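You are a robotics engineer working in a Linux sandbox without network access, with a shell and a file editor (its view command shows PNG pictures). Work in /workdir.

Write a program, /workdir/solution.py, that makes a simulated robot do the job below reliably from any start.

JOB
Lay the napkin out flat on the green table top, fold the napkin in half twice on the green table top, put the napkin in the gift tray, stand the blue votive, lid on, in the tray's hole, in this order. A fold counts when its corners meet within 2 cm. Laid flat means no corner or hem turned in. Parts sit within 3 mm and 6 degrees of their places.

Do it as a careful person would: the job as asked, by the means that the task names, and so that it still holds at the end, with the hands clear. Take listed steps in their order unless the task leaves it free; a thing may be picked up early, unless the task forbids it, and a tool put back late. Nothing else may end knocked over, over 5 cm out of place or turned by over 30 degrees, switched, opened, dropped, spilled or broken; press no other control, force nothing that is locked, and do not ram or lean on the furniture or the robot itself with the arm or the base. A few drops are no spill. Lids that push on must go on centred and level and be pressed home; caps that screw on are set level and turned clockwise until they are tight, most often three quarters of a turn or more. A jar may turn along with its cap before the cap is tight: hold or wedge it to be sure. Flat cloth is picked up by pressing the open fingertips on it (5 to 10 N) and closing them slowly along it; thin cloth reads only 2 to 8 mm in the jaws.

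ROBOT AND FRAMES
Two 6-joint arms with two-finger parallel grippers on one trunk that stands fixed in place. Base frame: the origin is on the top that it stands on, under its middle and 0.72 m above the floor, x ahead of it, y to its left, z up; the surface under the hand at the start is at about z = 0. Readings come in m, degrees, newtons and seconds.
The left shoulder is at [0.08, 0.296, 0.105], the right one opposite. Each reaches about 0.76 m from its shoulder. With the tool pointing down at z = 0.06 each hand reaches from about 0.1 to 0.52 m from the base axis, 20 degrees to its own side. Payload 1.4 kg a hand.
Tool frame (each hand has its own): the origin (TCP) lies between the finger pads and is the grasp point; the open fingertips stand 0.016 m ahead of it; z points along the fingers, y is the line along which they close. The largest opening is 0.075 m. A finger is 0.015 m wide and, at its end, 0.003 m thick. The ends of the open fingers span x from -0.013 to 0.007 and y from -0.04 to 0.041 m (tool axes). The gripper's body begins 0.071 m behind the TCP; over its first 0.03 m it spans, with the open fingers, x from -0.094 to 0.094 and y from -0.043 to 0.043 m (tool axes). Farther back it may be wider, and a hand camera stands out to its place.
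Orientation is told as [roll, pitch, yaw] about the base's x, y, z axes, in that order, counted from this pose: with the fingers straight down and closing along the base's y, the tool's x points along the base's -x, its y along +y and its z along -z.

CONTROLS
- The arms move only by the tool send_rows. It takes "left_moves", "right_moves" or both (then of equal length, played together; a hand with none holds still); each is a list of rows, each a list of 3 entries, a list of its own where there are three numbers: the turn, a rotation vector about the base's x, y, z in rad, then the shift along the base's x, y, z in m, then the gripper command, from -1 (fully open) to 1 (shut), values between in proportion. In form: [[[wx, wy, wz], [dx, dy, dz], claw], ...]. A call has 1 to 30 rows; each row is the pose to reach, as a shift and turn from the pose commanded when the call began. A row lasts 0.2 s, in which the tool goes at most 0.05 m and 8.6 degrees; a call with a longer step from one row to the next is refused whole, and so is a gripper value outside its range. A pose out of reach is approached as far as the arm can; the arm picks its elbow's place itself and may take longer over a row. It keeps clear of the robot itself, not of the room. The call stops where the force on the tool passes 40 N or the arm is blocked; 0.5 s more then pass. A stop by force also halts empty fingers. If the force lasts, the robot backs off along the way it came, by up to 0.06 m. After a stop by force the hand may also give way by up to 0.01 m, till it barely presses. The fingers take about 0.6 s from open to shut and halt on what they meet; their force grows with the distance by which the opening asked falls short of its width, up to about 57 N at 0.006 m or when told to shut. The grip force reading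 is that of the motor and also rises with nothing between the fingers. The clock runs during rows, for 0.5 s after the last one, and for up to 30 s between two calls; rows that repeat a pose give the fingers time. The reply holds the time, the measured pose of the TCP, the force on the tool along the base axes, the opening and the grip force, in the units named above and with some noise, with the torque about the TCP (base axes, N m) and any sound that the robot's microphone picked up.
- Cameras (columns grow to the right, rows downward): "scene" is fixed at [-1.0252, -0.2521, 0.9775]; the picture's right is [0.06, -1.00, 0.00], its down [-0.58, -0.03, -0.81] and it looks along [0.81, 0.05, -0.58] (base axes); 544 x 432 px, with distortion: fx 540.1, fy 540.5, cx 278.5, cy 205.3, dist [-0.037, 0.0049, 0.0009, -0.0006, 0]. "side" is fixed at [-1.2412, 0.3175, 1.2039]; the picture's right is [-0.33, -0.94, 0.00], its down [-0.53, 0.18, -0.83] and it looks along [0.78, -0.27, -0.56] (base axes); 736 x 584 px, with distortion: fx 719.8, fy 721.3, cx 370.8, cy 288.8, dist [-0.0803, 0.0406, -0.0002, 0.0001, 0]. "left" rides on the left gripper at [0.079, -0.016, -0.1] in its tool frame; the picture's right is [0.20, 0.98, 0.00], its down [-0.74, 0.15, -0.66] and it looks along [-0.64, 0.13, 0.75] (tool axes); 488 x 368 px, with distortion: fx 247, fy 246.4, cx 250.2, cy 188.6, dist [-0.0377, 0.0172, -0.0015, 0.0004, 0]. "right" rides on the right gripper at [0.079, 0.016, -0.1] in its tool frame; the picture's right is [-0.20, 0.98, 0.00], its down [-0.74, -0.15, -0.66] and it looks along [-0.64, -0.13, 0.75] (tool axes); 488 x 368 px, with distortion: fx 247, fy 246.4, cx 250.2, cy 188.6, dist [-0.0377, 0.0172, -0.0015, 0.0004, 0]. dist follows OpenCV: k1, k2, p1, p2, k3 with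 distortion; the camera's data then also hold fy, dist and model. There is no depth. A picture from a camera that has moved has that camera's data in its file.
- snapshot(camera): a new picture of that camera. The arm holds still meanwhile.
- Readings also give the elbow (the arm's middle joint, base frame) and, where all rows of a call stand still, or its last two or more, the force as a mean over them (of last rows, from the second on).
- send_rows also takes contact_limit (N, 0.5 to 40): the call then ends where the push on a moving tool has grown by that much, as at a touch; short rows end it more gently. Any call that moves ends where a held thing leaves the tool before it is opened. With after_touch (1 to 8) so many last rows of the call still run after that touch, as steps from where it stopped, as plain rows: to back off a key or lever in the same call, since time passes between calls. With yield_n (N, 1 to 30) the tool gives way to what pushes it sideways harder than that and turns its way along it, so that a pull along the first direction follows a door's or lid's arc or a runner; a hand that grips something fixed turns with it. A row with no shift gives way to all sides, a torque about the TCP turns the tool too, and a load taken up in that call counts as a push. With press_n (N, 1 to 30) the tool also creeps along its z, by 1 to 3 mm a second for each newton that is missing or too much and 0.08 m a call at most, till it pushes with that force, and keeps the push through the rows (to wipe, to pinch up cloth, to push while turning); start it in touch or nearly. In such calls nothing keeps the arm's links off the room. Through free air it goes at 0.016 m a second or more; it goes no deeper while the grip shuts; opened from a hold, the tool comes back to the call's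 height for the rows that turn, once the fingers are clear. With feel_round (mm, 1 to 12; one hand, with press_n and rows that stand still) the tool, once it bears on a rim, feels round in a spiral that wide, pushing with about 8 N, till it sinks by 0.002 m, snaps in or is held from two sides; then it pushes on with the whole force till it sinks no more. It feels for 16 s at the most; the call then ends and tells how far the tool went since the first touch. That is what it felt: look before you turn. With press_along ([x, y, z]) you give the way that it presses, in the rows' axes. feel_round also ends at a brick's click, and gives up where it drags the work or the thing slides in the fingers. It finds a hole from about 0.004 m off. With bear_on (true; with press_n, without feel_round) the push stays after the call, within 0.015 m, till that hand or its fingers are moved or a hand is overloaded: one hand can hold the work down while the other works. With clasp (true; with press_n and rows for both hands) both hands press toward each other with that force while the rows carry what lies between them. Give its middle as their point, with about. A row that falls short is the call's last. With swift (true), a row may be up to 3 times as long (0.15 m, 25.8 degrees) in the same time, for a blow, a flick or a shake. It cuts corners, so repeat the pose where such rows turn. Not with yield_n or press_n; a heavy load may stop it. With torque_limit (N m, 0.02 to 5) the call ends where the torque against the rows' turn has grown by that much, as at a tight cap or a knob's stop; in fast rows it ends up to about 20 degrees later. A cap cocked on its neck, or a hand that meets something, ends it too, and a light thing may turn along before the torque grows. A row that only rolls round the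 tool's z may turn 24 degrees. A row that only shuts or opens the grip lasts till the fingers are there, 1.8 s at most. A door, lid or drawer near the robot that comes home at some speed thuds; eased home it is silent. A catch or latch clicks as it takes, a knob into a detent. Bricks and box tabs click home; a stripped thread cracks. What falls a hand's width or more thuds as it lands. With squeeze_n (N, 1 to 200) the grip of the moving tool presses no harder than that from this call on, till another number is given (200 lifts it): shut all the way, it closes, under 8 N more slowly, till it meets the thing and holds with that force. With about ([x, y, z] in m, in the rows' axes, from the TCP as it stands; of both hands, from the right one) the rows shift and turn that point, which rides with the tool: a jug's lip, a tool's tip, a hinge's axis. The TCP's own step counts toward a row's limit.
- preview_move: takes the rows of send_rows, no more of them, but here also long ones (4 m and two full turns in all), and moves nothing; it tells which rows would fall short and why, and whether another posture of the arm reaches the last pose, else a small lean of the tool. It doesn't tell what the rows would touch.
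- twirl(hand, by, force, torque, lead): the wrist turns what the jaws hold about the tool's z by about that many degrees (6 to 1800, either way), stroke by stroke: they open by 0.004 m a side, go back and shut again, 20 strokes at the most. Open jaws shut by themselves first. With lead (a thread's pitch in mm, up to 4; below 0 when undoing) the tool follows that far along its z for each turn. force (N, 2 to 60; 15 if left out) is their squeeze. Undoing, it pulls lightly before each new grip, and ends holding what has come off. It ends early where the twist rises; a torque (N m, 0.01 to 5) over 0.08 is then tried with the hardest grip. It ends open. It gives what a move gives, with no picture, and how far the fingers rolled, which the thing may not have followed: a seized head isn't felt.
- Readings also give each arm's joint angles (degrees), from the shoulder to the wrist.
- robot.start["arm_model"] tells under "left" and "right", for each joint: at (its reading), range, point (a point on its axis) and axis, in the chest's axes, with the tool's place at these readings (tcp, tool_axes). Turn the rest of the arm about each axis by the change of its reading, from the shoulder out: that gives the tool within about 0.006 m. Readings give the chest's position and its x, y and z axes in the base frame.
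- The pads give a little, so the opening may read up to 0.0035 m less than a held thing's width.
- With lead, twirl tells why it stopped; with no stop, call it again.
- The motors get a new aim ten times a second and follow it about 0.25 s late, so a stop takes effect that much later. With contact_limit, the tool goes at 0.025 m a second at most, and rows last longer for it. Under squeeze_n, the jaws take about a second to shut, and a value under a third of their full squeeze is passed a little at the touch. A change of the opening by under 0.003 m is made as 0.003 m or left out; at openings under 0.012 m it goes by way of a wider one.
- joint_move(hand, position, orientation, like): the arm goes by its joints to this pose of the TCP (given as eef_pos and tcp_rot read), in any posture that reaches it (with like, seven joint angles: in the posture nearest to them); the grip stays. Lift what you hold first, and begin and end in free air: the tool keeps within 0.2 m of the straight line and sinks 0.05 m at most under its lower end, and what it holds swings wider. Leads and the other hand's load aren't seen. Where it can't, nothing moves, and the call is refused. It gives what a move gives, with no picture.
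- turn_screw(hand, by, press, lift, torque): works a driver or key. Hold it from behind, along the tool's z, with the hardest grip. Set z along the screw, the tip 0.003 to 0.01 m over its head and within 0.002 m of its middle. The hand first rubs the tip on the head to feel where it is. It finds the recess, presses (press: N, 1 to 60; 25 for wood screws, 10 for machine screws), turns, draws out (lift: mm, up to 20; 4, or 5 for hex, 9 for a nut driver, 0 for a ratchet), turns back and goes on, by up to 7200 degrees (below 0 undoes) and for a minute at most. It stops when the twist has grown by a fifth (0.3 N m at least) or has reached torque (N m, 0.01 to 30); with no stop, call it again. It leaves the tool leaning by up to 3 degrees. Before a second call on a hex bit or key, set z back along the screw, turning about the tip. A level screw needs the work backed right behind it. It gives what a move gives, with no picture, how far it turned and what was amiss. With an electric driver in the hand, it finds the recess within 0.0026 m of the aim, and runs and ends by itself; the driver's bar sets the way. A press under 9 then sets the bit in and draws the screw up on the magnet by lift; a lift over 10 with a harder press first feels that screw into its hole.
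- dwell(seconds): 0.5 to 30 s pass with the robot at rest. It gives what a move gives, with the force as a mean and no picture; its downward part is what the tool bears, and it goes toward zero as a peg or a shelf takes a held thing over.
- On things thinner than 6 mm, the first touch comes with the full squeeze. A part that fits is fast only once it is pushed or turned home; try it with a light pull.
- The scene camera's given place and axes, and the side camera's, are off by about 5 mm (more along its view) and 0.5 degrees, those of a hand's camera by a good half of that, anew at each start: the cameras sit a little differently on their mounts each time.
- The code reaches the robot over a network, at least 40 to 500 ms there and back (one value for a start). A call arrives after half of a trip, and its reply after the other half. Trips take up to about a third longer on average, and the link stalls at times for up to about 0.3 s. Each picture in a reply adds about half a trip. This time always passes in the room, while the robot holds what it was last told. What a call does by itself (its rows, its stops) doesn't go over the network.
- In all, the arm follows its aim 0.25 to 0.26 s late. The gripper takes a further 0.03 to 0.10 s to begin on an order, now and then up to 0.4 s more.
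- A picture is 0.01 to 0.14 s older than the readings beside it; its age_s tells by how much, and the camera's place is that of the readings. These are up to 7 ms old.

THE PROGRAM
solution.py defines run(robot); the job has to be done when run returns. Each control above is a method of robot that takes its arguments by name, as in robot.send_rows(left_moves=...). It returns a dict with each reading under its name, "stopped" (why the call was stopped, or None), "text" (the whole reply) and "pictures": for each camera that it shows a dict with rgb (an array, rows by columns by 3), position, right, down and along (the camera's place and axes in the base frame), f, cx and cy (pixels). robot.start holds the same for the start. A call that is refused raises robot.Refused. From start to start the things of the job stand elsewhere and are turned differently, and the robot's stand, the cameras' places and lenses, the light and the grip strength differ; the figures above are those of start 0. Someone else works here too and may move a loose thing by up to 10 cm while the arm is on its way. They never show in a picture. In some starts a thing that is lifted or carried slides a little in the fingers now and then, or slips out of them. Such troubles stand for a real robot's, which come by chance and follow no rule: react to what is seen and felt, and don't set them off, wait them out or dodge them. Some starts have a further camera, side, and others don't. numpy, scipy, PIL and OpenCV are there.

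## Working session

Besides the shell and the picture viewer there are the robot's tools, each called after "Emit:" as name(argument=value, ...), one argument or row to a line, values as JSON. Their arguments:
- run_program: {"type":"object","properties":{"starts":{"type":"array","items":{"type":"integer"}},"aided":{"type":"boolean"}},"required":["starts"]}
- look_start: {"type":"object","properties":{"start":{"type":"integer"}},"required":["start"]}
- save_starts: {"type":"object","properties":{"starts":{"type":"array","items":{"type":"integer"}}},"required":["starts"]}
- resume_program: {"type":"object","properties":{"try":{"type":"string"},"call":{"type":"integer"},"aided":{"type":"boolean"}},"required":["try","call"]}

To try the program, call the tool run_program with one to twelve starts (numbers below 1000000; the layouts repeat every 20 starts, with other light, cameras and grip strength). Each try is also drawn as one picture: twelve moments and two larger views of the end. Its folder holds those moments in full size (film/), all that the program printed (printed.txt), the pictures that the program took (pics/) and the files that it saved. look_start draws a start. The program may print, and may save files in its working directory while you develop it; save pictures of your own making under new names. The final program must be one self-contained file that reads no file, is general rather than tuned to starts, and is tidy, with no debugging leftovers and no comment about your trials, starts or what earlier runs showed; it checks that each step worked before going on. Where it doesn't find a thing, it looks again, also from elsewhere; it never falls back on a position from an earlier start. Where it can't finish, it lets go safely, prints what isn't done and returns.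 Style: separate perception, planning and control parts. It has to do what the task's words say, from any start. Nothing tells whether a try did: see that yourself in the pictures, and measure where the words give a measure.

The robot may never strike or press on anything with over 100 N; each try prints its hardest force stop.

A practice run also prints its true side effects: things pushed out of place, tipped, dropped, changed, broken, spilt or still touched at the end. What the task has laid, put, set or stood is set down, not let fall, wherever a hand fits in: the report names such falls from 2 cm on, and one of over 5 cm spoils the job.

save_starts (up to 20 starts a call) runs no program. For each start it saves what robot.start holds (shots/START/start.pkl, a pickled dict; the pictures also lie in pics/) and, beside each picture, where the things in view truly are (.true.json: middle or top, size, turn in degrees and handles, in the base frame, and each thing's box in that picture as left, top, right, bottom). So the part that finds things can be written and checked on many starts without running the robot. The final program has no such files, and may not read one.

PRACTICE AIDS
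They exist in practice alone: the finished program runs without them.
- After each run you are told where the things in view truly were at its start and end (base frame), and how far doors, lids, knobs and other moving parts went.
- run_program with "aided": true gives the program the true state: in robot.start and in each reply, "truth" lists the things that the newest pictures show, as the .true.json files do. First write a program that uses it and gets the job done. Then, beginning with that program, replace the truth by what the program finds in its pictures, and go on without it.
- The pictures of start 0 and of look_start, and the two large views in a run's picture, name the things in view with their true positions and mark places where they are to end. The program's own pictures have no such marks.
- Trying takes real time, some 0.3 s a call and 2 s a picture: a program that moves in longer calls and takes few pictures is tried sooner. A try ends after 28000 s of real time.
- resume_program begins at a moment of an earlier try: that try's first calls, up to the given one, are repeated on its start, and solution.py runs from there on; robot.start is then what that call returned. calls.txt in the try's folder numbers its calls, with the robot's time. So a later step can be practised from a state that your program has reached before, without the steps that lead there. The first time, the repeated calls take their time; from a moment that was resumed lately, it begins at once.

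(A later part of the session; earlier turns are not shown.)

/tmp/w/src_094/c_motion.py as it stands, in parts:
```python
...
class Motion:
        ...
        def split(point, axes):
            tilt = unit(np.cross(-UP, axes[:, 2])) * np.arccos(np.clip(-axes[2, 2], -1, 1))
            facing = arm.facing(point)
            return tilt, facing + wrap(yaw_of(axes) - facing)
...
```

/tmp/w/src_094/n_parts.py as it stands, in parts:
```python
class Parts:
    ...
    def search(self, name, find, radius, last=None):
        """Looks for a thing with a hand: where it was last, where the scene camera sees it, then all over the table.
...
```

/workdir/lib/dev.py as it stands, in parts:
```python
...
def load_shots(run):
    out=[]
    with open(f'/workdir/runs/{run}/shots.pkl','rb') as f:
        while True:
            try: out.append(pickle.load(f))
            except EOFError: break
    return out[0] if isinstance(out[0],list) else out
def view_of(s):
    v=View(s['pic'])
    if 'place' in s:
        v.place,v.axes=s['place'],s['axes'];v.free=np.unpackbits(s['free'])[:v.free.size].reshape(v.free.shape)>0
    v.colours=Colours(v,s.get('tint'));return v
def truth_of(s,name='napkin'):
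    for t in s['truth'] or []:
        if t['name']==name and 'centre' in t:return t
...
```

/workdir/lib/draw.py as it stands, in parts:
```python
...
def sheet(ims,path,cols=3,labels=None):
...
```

```bash
cd /workdir; cat > /tmp/w/hist.py <<'EOF'
import sys,re,glob
for d in sorted(glob.glob('/workdir/runs/'+sys.argv[1]+'*')):
    out=[];t=open(d+'/log.txt').read()
    for l in t.split('\n'):
        if l.startswith('SPREAD'):
            w=l.split();tr=w[w.index('trail')+1];out.append('|'+w[1]+{'1':'N','-1':'F','2':'Z'}[tr])
        elif l.startswith('SURVEY'):
            w=l.split();m=re.search(r'\] (\S+)',l);out.append(f"{w[1]}:{m[1][1:] if m[1][0]=='0' else m[1]}")
        elif l.startswith(' spread FAILED'):out.append('X')
        elif l.startswith('GATHER'):out.append('g')
        elif l.startswith('WIPE'):out.append('w')
        elif l.startswith('STREAK'):out.append('|S')
        elif l.startswith(' streak done False'):out.append('X')
        elif l.startswith('DONE 1'):out.append('FLAT@'+l.split()[2][1:])
        elif l.startswith('MEET'):out.append('<'+l[5:].split(' [')[0]+'>')
        elif l.startswith('DELIVER'):out.append('DEL')
        elif l.startswith('Traceback'):out.append('EXC')
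    print(d[-3:],' '.join(out),'\n')
EOF
python3 /tmp/w/hist.py 094
```

```text
172 s0:.22 |ppF s1:.38 |pCN s2:.61 g s3:.55 |CCN s4:.91 w s5:.91 |CCZ s6:.57 w s7:.56 |CCN s8:.4 |ppF s9:.28 |ppF s10:.37 |ppF s11:.65 |CCN s12:.88 |CCN s13:.82 |CCN s14:.84 |CCN s15:.84 g s16:.81 |ppN s17:.75 |CCZ s18:.45 |CCN s19:.49 |ppF s20:.47 |ppF s21:.51 |CpN s22:.59 |CCN s23:.89 w w s24:.91 |pCZ X s25:.91 w s26:.91 

173 s0:.2 |ppF s1:.32 |ppF s2:.36 |CCN s3:.43 |CCN s4:.53 |pCN s5:.7 |CCZ X s6:.32 |pCN s7:.39 |pCN s8:.38 |CpN s9:.41 |pCN s10:.77 |pCZ s11:.5 |CCN s12:.93 w s13:.93 |CCZ X s14:.31 |pCN s15:.33 |pCN X s16:.33 |ppF s17:.56 |CpN s18:.62 |CpF s19:.69 |CCN s20:.87 w s21:.87 |CCZ X s22:.49 |ppF s23:.43 

174 s0:.22 |ppF s1:.38 |CCN s2:.8 |CCZ s3:.59 |CCN s4:.96 FLAT@147 s5:.49 <1 True> s6:.27 <2 False 36 B> |S s7:.3 |ppF s8:.31 |ppF s9:.39 g s10:.39 |pCN s11:.78 g s12:.76 |CCN s13:.85 |CCZ s14:.6 w s15:.6 |CpN s16:.91 |CpZ s17:.59 |CCN s18:.94 FLAT@654 s19:.5 <1 True> s20:.26 <2 True 16 B> DEL |S s21:.35 |pCN s22:.36 |CCN s23:.6 

175 s0:.22 |ppF s1:.37 |CCN s2:.72 |CCN s3:.84 |CCZ X s4:.84 |CCZ s5:.6 w s6:.6 |CCN s7:.96 w s8:.95 FLAT@307 s9:.5 <1 True> s10:.27 <2 False 33 B> |S s11:.39 |CCN s12:.49 |CCN X s13:.49 |pCF s14:.55 g s15:.52 |CCN s16:.95 w s17:.95 |CCZ s18:.64 w w s19:.63 |CpN s20:.96 w s21:.95 |CCZ X s22:.95 w w s23:.93 |CCZ s24:.65 

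176 s0:.23 |ppF s1:.36 |CCN s2:.55 |CCN s3:.58 |CCN s4:.56 |CCF s5:.86 g s6:.85 |CCN s7:.93 w w s8:.93 g s9:.88 |CCN s10:.85 |CCZ s11:.63 w s12:.63 |CCN s13:.94 w w s14:.94 |CpZ s15:.62 |CCN s16:.97 FLAT@668 s17:.97 s18:.97 s19:.48 <1 True> |CCF X s20:.39 |pCN s21:.67 |pCZ X s22:.67 |pCZ s23:.34 w s24:.34 

177 s0:.25 |ppF s1:.31 |CpN s2:.86 |CCN X s3:.86 |CCZ s4:.64 |pCN s5:.75 |CCZ s6:.5 |CpN s7:.95 w s8:.95 |CCZ s9:.63 |CCN s10:.93 g s11:.9 |CCN s12:.94 w s13:.94 |CCZ s14:.63 w s15:.63 |pCN s16:.95 FLAT@610 s17:.5 <1 True> |CCF X s18:.37 |ppF s19:.42 |CCN s20:.45 |CCN s21:.86 |CCZ s22:.6 w s23:.6 

178 s0:.21 |ppF s1:.4 |CCN s2:.95 w s3:.95 |CCZ s4:.66 w s5:.66 |CCN s6:.97 w s7:.97 g s8:.96 |CCN s9:.92 w s10:.92 |CCZ s11:.66 w w s12:.65 |CCN s13:.98 FLAT@473 s14:.51 <1 True> s15:.27 <2 True 33 A> |S s16:.37 |ppF s17:.44 g s18:.44 |CCN s19:.79 |CCZ s20:.55 w s21:.55 |CpN s22:.75 |CCZ s23:.47 w w s24:.47 

180 s0:.21 |ppF s1:.39 |CCN s2:.94 FLAT@93 s3:.5 <1 True> |CCF s4:.93 FLAT@174 s5:.93 s6:.5 <1 True> s7:.26 <2 True 18 B> DEL |S s8:.28 |CpN s9:.55 |CCF s10:.88 g s11:.87 |CCN s12:.88 w s13:.88 |CCZ s14:.62 w w s15:.63 |CpN s16:.85 |CCZ s17:.61 |CCN s18:.94 FLAT@783 s19:.48 <1 True> |CCF s20:.48 |CCN s21:.45 

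181 s0:.2 |ppF s1:.3 |CCN s2:.88 w s3:.88 g s4:.88 |CCN s5:.93 w s6:.93 |CCZ s7:.65 w s8:.65 |CCN s9:.98 FLAT@300 s10:.5 <1 True> s11:.26 <2 True 16 A> DEL |S s12:.3 |CpN s13:.47 |CpF s14:.42 |pCN s15:.49 |pCN X s16:.49 |CCF s17:.55 |pCN s18:.87 w s19:.88 |pCZ X s20:.88 w s21:.89 |pCZ X s22:.89 w s23:.89 g s24:.85 |CCN s25:.93 FLAT@831 s26:.49 <1 True> s27:.25 <2 True 15 B> DEL 

182 s0:.21 |ppF s1:.47 |CCN s2:.94 w s3:.94 |CCZ s4:.64 |CCN s5:.97 FLAT@188 s6:.51 <1 True> s7:.27 <2 False 34 A> |S s8:.3 |ppF s9:.46 |CCN s10:.57 |CCF s11:.81 g s12:.8 |CCN s13:.74 |CCZ s14:.51 |CCN s15:.94 FLAT@573 s16:.49 <1 True> |CCF s17:.94 |CCN X s18:.94 FLAT@669 s19:.5 <1 True> |CCF s20:.5 |pCN s21:.44 |CCN s22:.45 |CCN s23:.43 |ppF s24:.32 

183 s0:.24 |ppF s1:.26 |ppF s2:.42 |CCN s3:.7 g s4:.69 |CCN s5:.94 FLAT@215 s6:.51 <1 True> |CCF s7:.49 |CCN s8:.48 |CCN s9:.49 |CCN s10:.48 |CCF s11:.51 |CpN s12:.41 |CCF s13:.83 g s14:.76 |CCN s15:.93 w s16:.94 |CCZ s17:.64 |CCN s18:.96 w s19:.96 g s20:.95 |CCN s21:.95 w s22:.95 

184 s0:.22 |ppF s1:.43 |CCN s2:.87 |CCZ X s3:.28 |ppF s4:.39 |CpN s5:.46 |pCN s6:.77 |CCZ s7:.54 w s8:.55 |CCN s9:.85 |CCZ X s10:.85 |CCZ s11:.6 w s12:.6 |pCN s13:.93 FLAT@424 s14:.5 <1 True> s15:.26 <2 True 17 A> DEL |S s16:.32 |CCN s17:.37 |CpN s18:.57 g s19:.55 |CCN s20:.87 w w s21:.88 |CCN s22:.78 |CpZ s23:.49 w w s24:.5 |CCN s25:.97 w s26:.97 
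```

```bash
cd /workdir; python3 /tmp/w/folds.py '094' | cut -c1-220; grep -h "PRESS\|MEET\|in tray" runs/094*/log.txt | cut -c1-150 | head -60
```

```text
094:174 flat r/far/l/near 307 302 310 311 z17 | strip T-B r ( -3,  2) l ( -2, -2) z14 | fold2 - (  6, -4) ( 12, -7) ( -3, -4) (-15, 15) 36 [2, 2]
094:174 flat r/far/l/near 302 304 313 309 z2 | strip T-B r (  3, -3) l (  1, -8) z5 | fold2 - (  0,  0) (  7, -2) ( -2, -6) ( -4,  7) 15 [2, 2]
094:175 flat r/far/l/near 304 297 303 300 z9 | strip T-B r ( -2,-10) l ( -5,-10) z9 | fold2 - ( -5, -4) (  4, -6) (  4,-11) ( -4, 21) 33 [2, 2]
094:176 flat r/far/l/near 296 301 293 309 z9 | strip T-B r (296, -8) l (293,-16) z9 
094:176 flat r/far/l/near 296 301 293 309 z9 | strip T-B r (296, -8) l (293,-16) z9 
094:176 flat r/far/l/near 296 301 293 309 z9 | strip T-B r ( 11,-10) l (-12,-16) z7 
094:177 flat r/far/l/near 309 310 298 307 z6 | strip T-B r ( -6,-12) l (  1,-14) z5 
094:178 flat r/far/l/near 303 312 315 308 z13 | strip T-B r (  1, -7) l ( -3, -3) z8 | fold2 S ( -8,  0) ( 10,-13) (  3, -2) ( -4, 15) 32 [3, 2]
094:180 flat r/far/l/near 315 296 308 306 z8 | strip T-B r (  1, 18) l ( -1,  5) z8 
094:180 flat r/far/l/near 294 310 299 307 z1 | strip T-B r (294, 18) l (299, 21) z1 
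094:180 flat r/far/l/near 294 310 299 307 z1 | strip T-B r (  2,  8) l (  1,  5) z5 | fold2 - ( -4,  7) (  1, -7) (  7, -5) ( -3,  4) 17 [7, 2]
094:180 flat r/far/l/near 299 304 303 307 z15 | strip T-B r ( -5, -5) l (-11,-13) z16 
094:181 flat r/far/l/near 314 310 306 310 z5 | strip T-B r ( -1, -2) l ( -5,  0) z6 | fold2 S (  5, -1) (  2, -4) ( -2, -2) ( -5,  9) 16 [3, 4]
094:181 flat r/far/l/near 300 299 301 269 z17 | strip T-B r ( -1,  7) l ( -7, -8) z21 | fold2 - (  3,  7) ( -3, -2) ( -2, -7) (  2,  2) 14 [3, 2]
094:182 flat r/far/l/near 314 309 300 308 z4 | strip T-B r ( -1, -4) l (  2, -2) z7 | fold2 - (  3, -5) (  7, -7) (  2, -4) (-14, 18) 34 [2, 2]
094:182 flat r/far/l/near 311 292 294 310 z8 | strip T-B r ( -8, -2) l ( 21,-14) z12 
094:182 flat r/far/l/near 302 306 303 304 z15 | strip T-B r ( -5, -3) l ( 28, -5) z16 
094:183 flat r/far/l/near 298 296 308 310 z12 | strip T-B r (-13, 13) l ( -2,  1) z13 
094:184 flat r/far/l/near 312 300 288 289 z19 | strip T-B r ( -2,-10) l ( -8,-11) z15 | fold2 S (  0, -1) (  6, -5) ( -5, -2) (  0,  9) 16 [3, 2]
MEET 1 True [[3, 2], [2, 2]] 10 B [1000, -7]
   PRESS 12
MEET 2 False 36 B [1000, -7]
MEET 1 True [[3, 3], [1, 8]] 16 B [-999, 37]
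   PRESS 7.5
MEET 2 True 16 B [-999, 37]
 in tray True t777 #358 31 [[310, -645, 35], [309, -638, 28], [300, -628, 17], [284, -654, 13]]
MEET 1 True [[2, 10], [5, 10]] 19 B [995, -104]
   PRESS 12
MEET 2 False 33 B [995, -104]
MEET 1 True [[11, 10], [12, 16]] 27 A [-49, -999]
MEET 1 True [[6, 12], [1, 14]] 22 A [53, 999]
MEET 1 True [[1, 7], [3, 3]] 15 A [12, 1000]
   PRESS 7.5
MEET 2 True 33 A [12, 1000]
MEET 1 True [[1, 18], [1, 5]] 26 B [-998, -62]
MEET 1 True [[2, 8], [1, 5]] 16 B [-999, -43]
   PRESS 12
MEET 2 True 18 B [-999, -43]
 in tray True t332 #137 41 [[292, -671, 8], [287, -636, 8], [307, -633, 10], [309, -647, 18]]
MEET 1 True [[5, 5], [11, 13]] 24 B [999, -42]
MEET 1 True [[1, 2], [5, 0]] 10 A [41, -999]
   PRESS 7.5
MEET 2 True 16 A [41, -999]
 in tray True t424 #187 30 [[285, -640, 8], [308, -658, 9], [307, -661, 8], [281, -647, 10]]
MEET 1 True [[1, 7], [7, 8]] 17 B [1000, 24]
   PRESS 12
MEET 2 True 15 B [1000, 24]
 in tray True t950 #432 37 [[259, -626, 6], [268, -627, 6], [267, -662, 28], [257, -630, 15]]
MEET 1 True [[1, 4], [2, 2]] 12 A [-7, -1000]
   PRESS 7.5
MEET 2 False 34 A [-7, -1000]
MEET 1 True [[8, 2], [21, 14]] 30 A [-76, 997]
MEET 1 True [[5, 3], [28, 5]] 31 B [-1000, 1]
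MEET 1 True [[13, 13], [2, 1]] 25 A [-31, 1000]
MEET 1 True [[2, 10], [8, 11]] 21 A [-101, -995]
   PRESS 12
MEET 2 True 17 A [-101, -995]
 in tray True t543 #252 38 [[285, -636, 16], [303, -646, 9], [309, -648, 8], [271, -649, 19]]
```

```bash
cd /workdir; cat > /tmp/w/tray.py <<'EOF'
import sys,re;sys.path.insert(0,'/workdir/lib')
from cview import *
ims=[];lab=[]
for n in sys.argv[1:]:
    S=load_shots(n)
    for k,s in enumerate(S):
        if s['tag']=='cc3':
            j=max(i for i in range(k) if S[i]['tag']=='cc2');print(n,k)
            pick=[j]+[i for i in range(j+1,k+1) if S[i]['cam']!='scene'][-3:]
            for i in range(j,k+1):
                T=truth_of(S[i])
                if T and i>j+1:print('  ',i,S[i]['tag'],S[i]['cam'],(1000*np.array(T['own_corners'])).round().astype(int).tolist(),T['centre'])
            for i in pick:ims.append(np.ascontiguousarray(view_of(S[i]).rgb[::-1,::-1]));lab.append(f"{n[-3:]} {i} {S[i]['tag']}")
sheet(ims,'/workdir/view/a.png',4,lab)
EOF
python3 /tmp/w/tray.py 094_start174 094_start180 094_start181 094_start184 | cut -c1-140; grep -h -A8 "^DELIVER" runs/094_start18[01]/log.txt | cut -c1-150 | head -30
```

```text
094_start174 119
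   111 findt right [[274, 27, 4], [266, 30, 4], [262, 37, 5], [264, 23, 6]] [0.194, -0.046, 0.004]
   112 findt scene [[274, 27, 4], [266, 30, 4], [262, 37, 5], [264, 23, 6]] [0.194, -0.046, 0.004]
   113 findt right [[274, 27, 4], [266, 30, 4], [262, 37, 5], [264, 23, 6]] [0.194, -0.046, 0.004]
   114 findt scene [[273, -221, 3], [265, -226, 4], [252, -231, 5], [263, -251, 10]] [0.277, -0.334, 0.007]
   115 findt right [[310, -645, 35], [309, -638, 28], [300, -628, 17], [284, -654, 13]] [0.226, -0.703, 0.01]
   116 findt scene [[310, -645, 35], [309, -638, 28], [300, -628, 17], [284, -654, 13]] [0.226, -0.703, 0.01]
   117 findt right [[310, -645, 35], [309, -638, 28], [300, -628, 17], [284, -654, 13]] [0.226, -0.703, 0.01]
   118 findt right [[310, -645, 35], [309, -638, 28], [300, -628, 17], [284, -654, 13]] [0.226, -0.703, 0.01]
   119 cc3 right [[310, -645, 35], [309, -638, 28], [300, -628, 17], [284, -654, 13]] [0.226, -0.703, 0.01]
094_start180 53
   48 findt right [[284, 35, 1], [273, 45, 1], [272, 48, 1], [278, 33, 1]] [0.199, -0.032, 0.004]
   49 findt scene [[284, 35, 1], [273, 45, 1], [272, 48, 1], [278, 33, 1]] [0.199, -0.032, 0.004]
   50 findt right [[284, 35, 1], [273, 45, 1], [272, 48, 1], [278, 33, 1]] [0.199, -0.032, 0.004]
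   51 findt scene [[289, -245, 6], [270, -234, 2], [271, -225, 1], [286, -230, 1]] [0.282, -0.337, 0.006]
   52 findt right [[292, -671, 8], [287, -636, 8], [307, -633, 10], [309, -647, 18]] [0.216, -0.707, 0.009]
   53 cc3 right [[292, -671, 8], [287, -636, 8], [307, -633, 10], [309, -647, 18]] [0.216, -0.707, 0.009]
094_start181 65
   60 findt right [[254, 50, 2], [265, 39, 2], [262, 36, 1], [257, 38, 4]] [0.194, -0.04, 0.006]
   61 findt scene [[254, 50, 2], [265, 39, 2], [262, 36, 1], [257, 38, 4]] [0.194, -0.04, 0.006]
   62 findt right [[254, 50, 2], [265, 39, 2], [262, 36, 1], [257, 38, 4]] [0.194, -0.04, 0.006]
   63 findt scene [[252, -237, 2], [271, -232, 3], [272, -235, 2], [261, -245, 5]] [0.281, -0.337, 0.008]
   64 findt right [[285, -640, 8], [308, -658, 9], [307, -661, 8], [281, -647, 10]] [0.216, -0.717, 0.01]
   65 cc3 right [[285, -640, 8], [308, -658, 9], [307, -661, 8], [281, -647, 10]] [0.216, -0.717, 0.01]
094_start181 154
   150 findt scene [[285, 34, 1], [279, 25, 1], [280, 20, 24], [284, 29, 5]] [0.202, -0.036, 0.005]
   151 findt right [[285, 34, 1], [279, 25, 1], [280, 20, 24], [284, 29, 5]] [0.202, -0.036, 0.005]
   152 findt scene [[249, -257, 1], [254, -260, 1], [267, -274, 25], [250, -260, 9]] [0.274, -0.356, 0.009]
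   153 findt right [[259, -626, 6], [268, -627, 6], [267, -662, 28], [257, -630, 15]] [0.196, -0.71, 0.01]
   154 cc3 right [[259, -626, 6], [268, -627, 6], [267, -662, 28], [257, -630, 15]] [0.196, -0.71, 0.01]
094_start184 87
   82 findt right [[259, 42, 10], [259, 31, 2], [266, 27, 2], [254, 30, 15]] [0.193, -0.045, 0.004]
   83 findt scene [[259, 42, 10], [259, 31, 2], [266, 27, 2], [254, 30, 15]] [0.193, -0.045, 0.004]
   84 findt right [[259, 42, 10], [259, 31, 2], [266, 27, 2], [254, 30, 15]] [0.193, -0.045, 0.004]
   85 findt scene [[241, -241, 11], [250, -243, 2], [257, -239, 2], [249, -258, 22]] [0.272, -0.342, 0.006]
   86 findt right [[285, -636, 16], [303, -646, 9], [309, -648, 8], [271, -649, 19]] [0.218, -0.712, 0.009]
   87 cc3 right [[285, -636, 16], [303, -646, 9], [309, -648, 8], [271, -649, 19]] [0.218, -0.712, 0.009]
DELIVER t298 #126
   down r miss [-0.5, -0.5, 0.2] lead [0, 0] tilt -0.1
   pinch r t312 #131 [147, -82] lean 0 yaw -44 tip [155, -71, 4] 0.0019 tilt -2.1 OK
 deliver done True t327 #135
   found tray t332 #137 [210, -672, 1] tip [163, -653, 267] 0.073 lid [8, -628, 15] 0 dle [38, -537, 27] 0
 in tray True t332 #137 41 [[292, -671, 8], [287, -636, 8], [307, -633, 10], [309, -647, 18]]
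TRAY [210, -672, 1] [-707, -707] [210, -670, 14]
   found tray t342 #141 [211, -672, 0] tip [125, -683, 286] 0.073 lid [8, -628, 15] 0 dle [38, -537, 27] 0
STREAK right
--
DELIVER t393 #176
   down r miss [-0.4, 0.5, 0.1] lead [-3, 2] tilt -0.0
   pinch r t405 #181 [140, -98] lean 0 yaw -42 tip [147, -85, 5] 0.0024 tilt -2.1 OK
 deliver done True t419 #185
   found tray t424 #187 [211, -675, -1] tip [116, -660, 301] 0.0746 lid [32, -668, 15] 0 dle [14, -458, 27] 0
 in tray True t424 #187 30 [[285, -640, 8], [308, -658, 9], [307, -661, 8], [281, -647, 10]]
TRAY [211, -675, -1] [-710, -704] [210, -670, 14]
   found tray t430 #191 [212, -674, -1] tip [130, -708, 289] 0.0746 lid [32, -668, 15] 0 dle [14, -458, 27] 0
STREAK right
--
DELIVER t920 #421
   down r miss [1.0, -0.4, 1.8] lead [0, 1] tilt -0.2
   pinch r t931 #426 [154, -81] lean 0 yaw -45 tip [164, -71, 3] 0.0026 tilt -1.9 OK
 deliver done True t945 #430
   found tray t950 #432 [212, -670, -3] tip [132, -706, 273] 0.075 lid [32, -668, 15] 0 dle [14, -458, 27] 0
 in tray True t950 #432 37 [[259, -626, 6], [268, -627, 6], [267, -662, 28], [257, -630, 15]]
TRAY [212, -670, -3] [-711, -703] [210, -670, 14]
UNFINISHED time
END 3 t953 #434
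```

View /workdir/view/a.png

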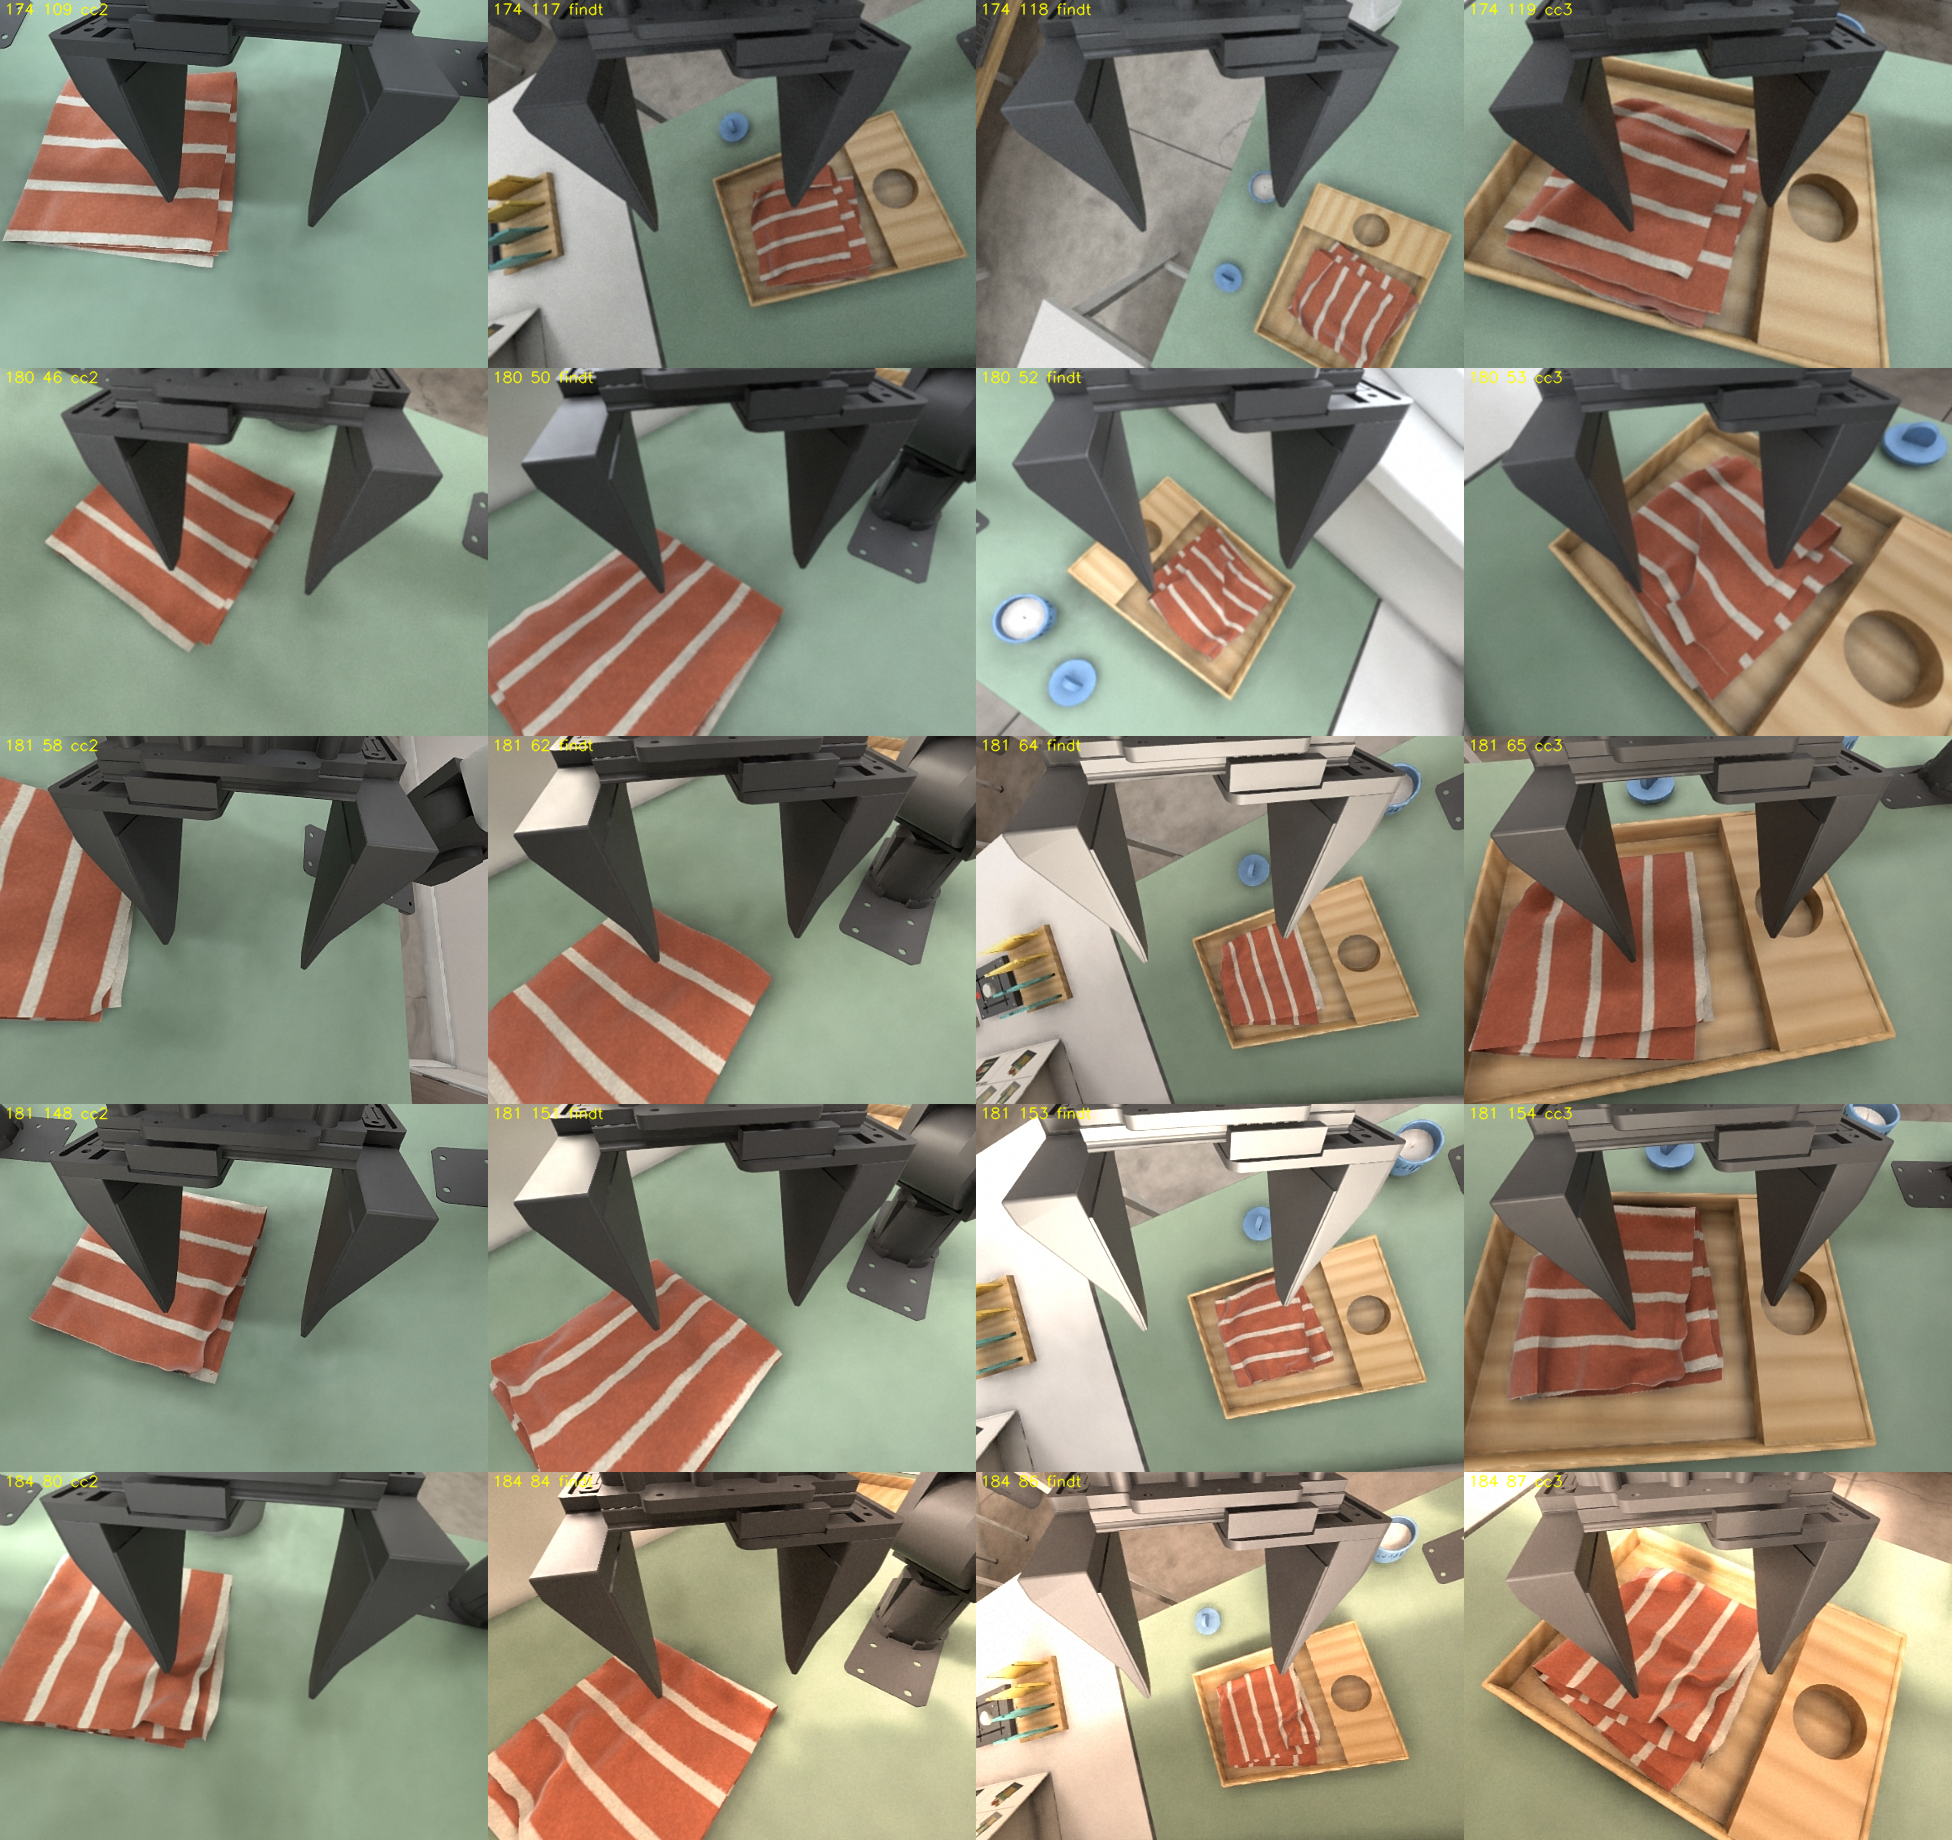

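```bash
cd /workdir; ls -la --time-style=full-iso -d runs/08[5-9]* runs/09[0-2]* | awk '{print $7,$9}' | cut -c1-60 | grep -v "start14[0-9]$\|start15" | tail; head -3 runs/088*/calls.txt | cut -c1-200
```

```text
01:55:30.532631899 runs/085_start134
01:57:13.932636842 runs/086_start0
02:38:29.800755204 runs/088_start130
02:46:43.936778827 runs/089_start130
02:52:51.196796385 runs/090_start130
02:59:58.256816801 runs/091_start130
03:06:12.576834696 runs/092_start130
1 0.4 s snapshot
2 5.5 s send_rows
3 5.6 s snapshot
```

```bash
cd /workdir; cat src/c_motion.py | sed -n 1,150p; cat lib/x.py | head -30 | cut -c1-200
```

```text
class Move:
    """A goal for one hand: fingertip place, tool axes and opening; what is left out stays."""

    def __init__(self, point=None, axes=None, opening=None):
        self.point = None if point is None else np.asarray(point, float)
        self.axes, self.opening = axes, opening

    @classmethod
    def easy(cls, arm, point, yaw):
        """A move to the point with a yaw as near to that one as the wrist allows."""
        point = np.array(point, float)
        facing = arm.facing(point)
        return cls(point, arm.easy_axes(point, facing + np.clip(wrap(yaw - facing), -1.9, 1.9)))


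class Motion:
    """Turns goals into rows, sends them and keeps track of what is commanded."""

    ROW_SHIFT, ROW_TURN, CALL_ROWS = 0.046, np.radians(8.2), 30
    SWIFT = 0.25        # above this speed, rows are three times as long

    def __init__(self, robot, model):
        self.robot = robot
        self.reply = robot.start
        chest = np.array(robot.start["chest position"])
        self.arms = {h: Arm(model[h], chest) for h in HANDS}
        self.commanded = {h: self.read_joints(h) for h in HANDS}
        self.opening = {h: FULL_OPENING for h in HANDS}

    def reading(self, hand, name):
        return np.array(self.reply[f"{hand}_{name}"], float)

    def read_joints(self, hand):
        """The joint readings, refined by the TCP's reading, which has the finer steps."""
        chain = self.arms[hand].chain
        q = np.radians(self.reading(hand, "joint angles")[JOINTS])
        position, _, points, spins, _ = chain.state(q)
        J = np.cross(spins, position - points).T
        return q + J.T @ np.linalg.solve(J @ J.T + 0.005 * np.eye(3), self.reading(hand, "eef_pos") - position)

    def joints(self, hand):
        return self.read_joints(hand) + self.arms[hand].offset

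    def aimed_joints(self, hand):
        return self.commanded[hand] + self.arms[hand].offset

    def tip(self, hand):
        return self.arms[hand].tip(self.joints(hand))

    def aim(self, hand):
        return self.arms[hand].tip(self.aimed_joints(hand))

    def balls(self, hand):
        return self.arms[hand].balls(self.aimed_joints(hand))

    def plan(self, goals, speed=0.18, least_rows=1, start=None):
        """Rows (true joint angles, opening) for each hand along straight legs through its goals,
        and the worst miss on the way. The speed may be given for each leg."""
        goals = {h: g if isinstance(g, list) else [g] for h, g in goals.items()}
        latest = {h: self.aimed_joints(h) for h in HANDS} | (start or {})
        paths = {h: [(latest[h], self.opening[h])] for h in goals}
        wanted = {h: self.arms[h].tip(latest[h]) for h in goals}
        worst = 0.0
        for leg, pace in enumerate(np.broadcast_to(speed, max(len(g) for g in goals.values()))):
            legs, count, stride = {}, least_rows, 3 if pace > self.SWIFT else 1
            for hand, moves in goals.items():
                move = moves[leg] if leg < len(moves) else Move()
                point, axes = wanted[hand]
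                end = (point if move.point is None else move.point, axes if move.axes is None else move.axes)
                axes_at, angle = self._swing(self.arms[hand], point, axes, *end)
                opening = paths[hand][-1][1]
                legs[hand] = (point, end[0], axes_at, opening, opening if move.opening is None else move.opening)
                count = max(count, np.linalg.norm(end[0] - point) / (0.2 * pace), 1.05 * angle / (stride * self.ROW_TURN))
                wanted[hand] = end
            count, steps = int(np.ceil(count - 1e-6)), 2 * stride - 1       # long rows are solved in several steps
            for step in range(1, count * steps + 1):
                row, share = {}, step / (count * steps)
                for hand, (a, b, axes_at, open_a, open_b) in legs.items():
                    neighbour = self.arms[OTHER[hand]].balls(latest[OTHER[hand]])
                    latest[hand], miss = self.arms[hand].follow(a + (b - a) * share, axes_at(share), latest[hand], neighbour)
                    row[hand] = (latest[hand], open_a + (open_b - open_a) * share)
                    worst = max(worst, miss)
                if step % steps == 0:
                    self._append(paths, row, stride)
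        return {h: p[1:] for h, p in paths.items()}, worst

    @staticmethod
    def _swing(arm, start, start_axes, end, end_axes):
        """The tool's axes along a leg, turning the way that the wrist's roll allows, and the angle."""
        def split(point, axes):
            tilt = unit(np.cross(-UP, axes[:, 2])) * np.arccos(np.clip(-axes[2, 2], -1, 1))
            facing = arm.facing(point)
            return tilt, facing + wrap(yaw_of(axes) - facing)
        (tilt_a, yaw_a), (tilt_b, yaw_b) = split(start, start_axes), split(end, end_axes)

        def axes_at(share):
            return turn(tilt_a + (tilt_b - tilt_a) * share) @ tool_axes(yaw_a + (yaw_b - yaw_a) * share)
        return axes_at, float(np.hypot(np.linalg.norm(tilt_b - tilt_a), yaw_b - yaw_a))

    def _append(self, paths, row, stride=1):
        """Adds a row, in as many parts as the limits on one step ask for."""
        for parts in range(1, 200):
            shares = np.linspace(0, 1, parts + 1)
            steps = {h: np.array([paths[h][-1][0] + (q - paths[h][-1][0]) * s for s in shares]) for h, (q, _) in row.items()}
            poses = [self.arms[h].read_pose(steps[h]) for h in row]
            if all(np.linalg.norm(np.diff(p, axis=0), axis=1).max() <= stride * self.ROW_SHIFT
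                   and np.linalg.norm(turn_vector(r[1:] @ np.swapaxes(r[:-1], 1, 2)), axis=1).max() <= stride * self.ROW_TURN
                   for p, r in poses):
                break
        for hand, (_, opening) in row.items():
            before = paths[hand][-1][1]
            paths[hand] += list(zip(steps[hand][1:], before + (opening - before) * shares[1:]))

    def play(self, paths, rest=0, slack=0.018, **options):
        """Sends the rows; returns why they were stopped, or None. The tools may end `slack` off their aims."""
        paths = {h: p + [p[-1]] * rest for h, p in paths.items()}
        for first in range(0, len(next(iter(paths.values()))), self.CALL_ROWS):
            rows, part = {}, {h: p[first:first + self.CALL_ROWS] for h, p in paths.items()}
            for hand, path in part.items():
                arm = self.arms[hand]
                p0, r0 = arm.chain.pose(self.commanded[hand])
                poses = [(*arm.read_pose(q), opening) for q, opening in path]
                rows[f"{hand}_moves"] = [[turn_vector(r @ r0.T).tolist(), (p - p0).tolist(), claw_for(opening)]
                                         for p, r, opening in poses]
            self.reply = self.robot.send_rows(**rows, **options)
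            stopped = self.reply["stopped"]
            for hand, path in part.items():
                self.commanded[hand] = path[-1][0] - self.arms[hand].offset
                self.opening[hand] = path[-1][1]
                if "press_n" not in options and not stopped and self._astray(hand) > slack:
                    stopped = "fell short"
                if self.reply["stopped"] or "out of reach" in self.reply["text"]:
                    self.commanded[hand] = self.read_joints(hand)
                elif "press_n" in options:
                    self._keep_height(hand)
            if stopped:
                return stopped
        return None

    def _keep_height(self, hand):
        """A press leaves the command at the height where the tool has come to bear."""
        arm, (point, axes) = self.arms[hand], self.aim(hand)
        q = arm.follow(at_height(point, self.tip(hand)[0][2]), axes, self.aimed_joints(hand), None)[0]
        self.commanded[hand] = q - arm.offset

    def _astray(self, hand):
        (point, axes), (aim, aim_axes) = self.tip(hand), self.aim(hand)
        return max(np.linalg.norm(point - aim), 0.18 * np.linalg.norm(turn_vector(axes @ aim_axes.T)))

    def leading(self, hand, point, axes):
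"""helpers for single experiments"""
from exp import *
def nap(e,cam='scene'):
    e.picture(cam);T=e.nap();P=np.array(T['own_corners']);log('TRUTH',e.tag,e.motion.reply['clock'],T['lies_open'],(1000*P).round().astype(int).tolist());return P
def drag(J,strokes,force=3,yaws=None):
    m,H=J.motion,J.hands
    for h,(a,b) in strokes.items():
        p=at_height(a,.05);arm=m.arms[h];ax=arm.easy_axes(p,arm.facing(p) if yaws is None else yaws[h])
        q,_=arm.follow(p+UP*.04,ax,arm.reach(p,ax[None])[0][0],m.balls(OTHER[h]));m.travel({h:q},0.0,floor=.06)
    m.go({h:Move(at_height(a,.014)) for h,(a,b) in strokes.items()},speed=.12)
    H.touch_down({h:a for h,(a,b) in strokes.items()})
    H.press({h:[Move(at_height(b,m.aim(h)[0][2]))] for h,(a,b) in strokes.items()},force)
    for h in strokes:say(m,h,'dragged')
    m.go({h:Move(m.aim(h)[0]+UP*.06) for h in strokes},speed=.12)
def view(J,tag,h,c,r):
    J.eyes.tag=tag;J.eyes.look({h:disc_points(c,r)});T=J.eyes.nap();P=np.array(T['own_corners']);log('TRUTH',tag,J.motion.reply['clock'],T['lies_open'],(1000*P).round().astype(int).tolist());return P
def grip_at(J,h,hold,yaw):
    g=Grips(J.motion.arms[h],hold,np.array([yaw]),None);return g.q[0]
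def corner_hold(P,i,margin=.01):
    inw=unit(unit(P[(i+1)%4]-P[i])+unit(P[(i-1)%4]-P[i]));return Hold(P[i],bearing(inw),0,margin)
def shot(J,tag,*hs):
    J.eyes.tag=tag
    for h in hs:J.eyes.picture(h)
    T=J.eyes.nap();P=np.array(T['own_corners']);log('TRUTH',tag,J.motion.reply['clock'],T['lies_open'],(1000*P).round().astype(int).tolist());J.eyes.tag='close';return P
def post(J,h,p,ax):
    q,ok=J.motion.arms[h].reach(at_height(p,.004),ax[None]);assert ok[0],(h,p);return q[0]
def iron(J,h,corner,inw,yaw,depth=.05,force=3):
    m,H=J.motion,J.hands;a=corner+depth*heading(inw);ax=tool_axes(yaw);q=post(J,h,a,ax)
    above,_=m.arms[h].follow(at_height(a,.08),ax,q,m.balls(OTHER[h]));m.travel({h:above},0.0,floor=.07)
    m.go({h:Move(at_height(a,.012),ax)},speed=.12);H.touch_down({h:a});z=m.aim(h)[0][2]
```

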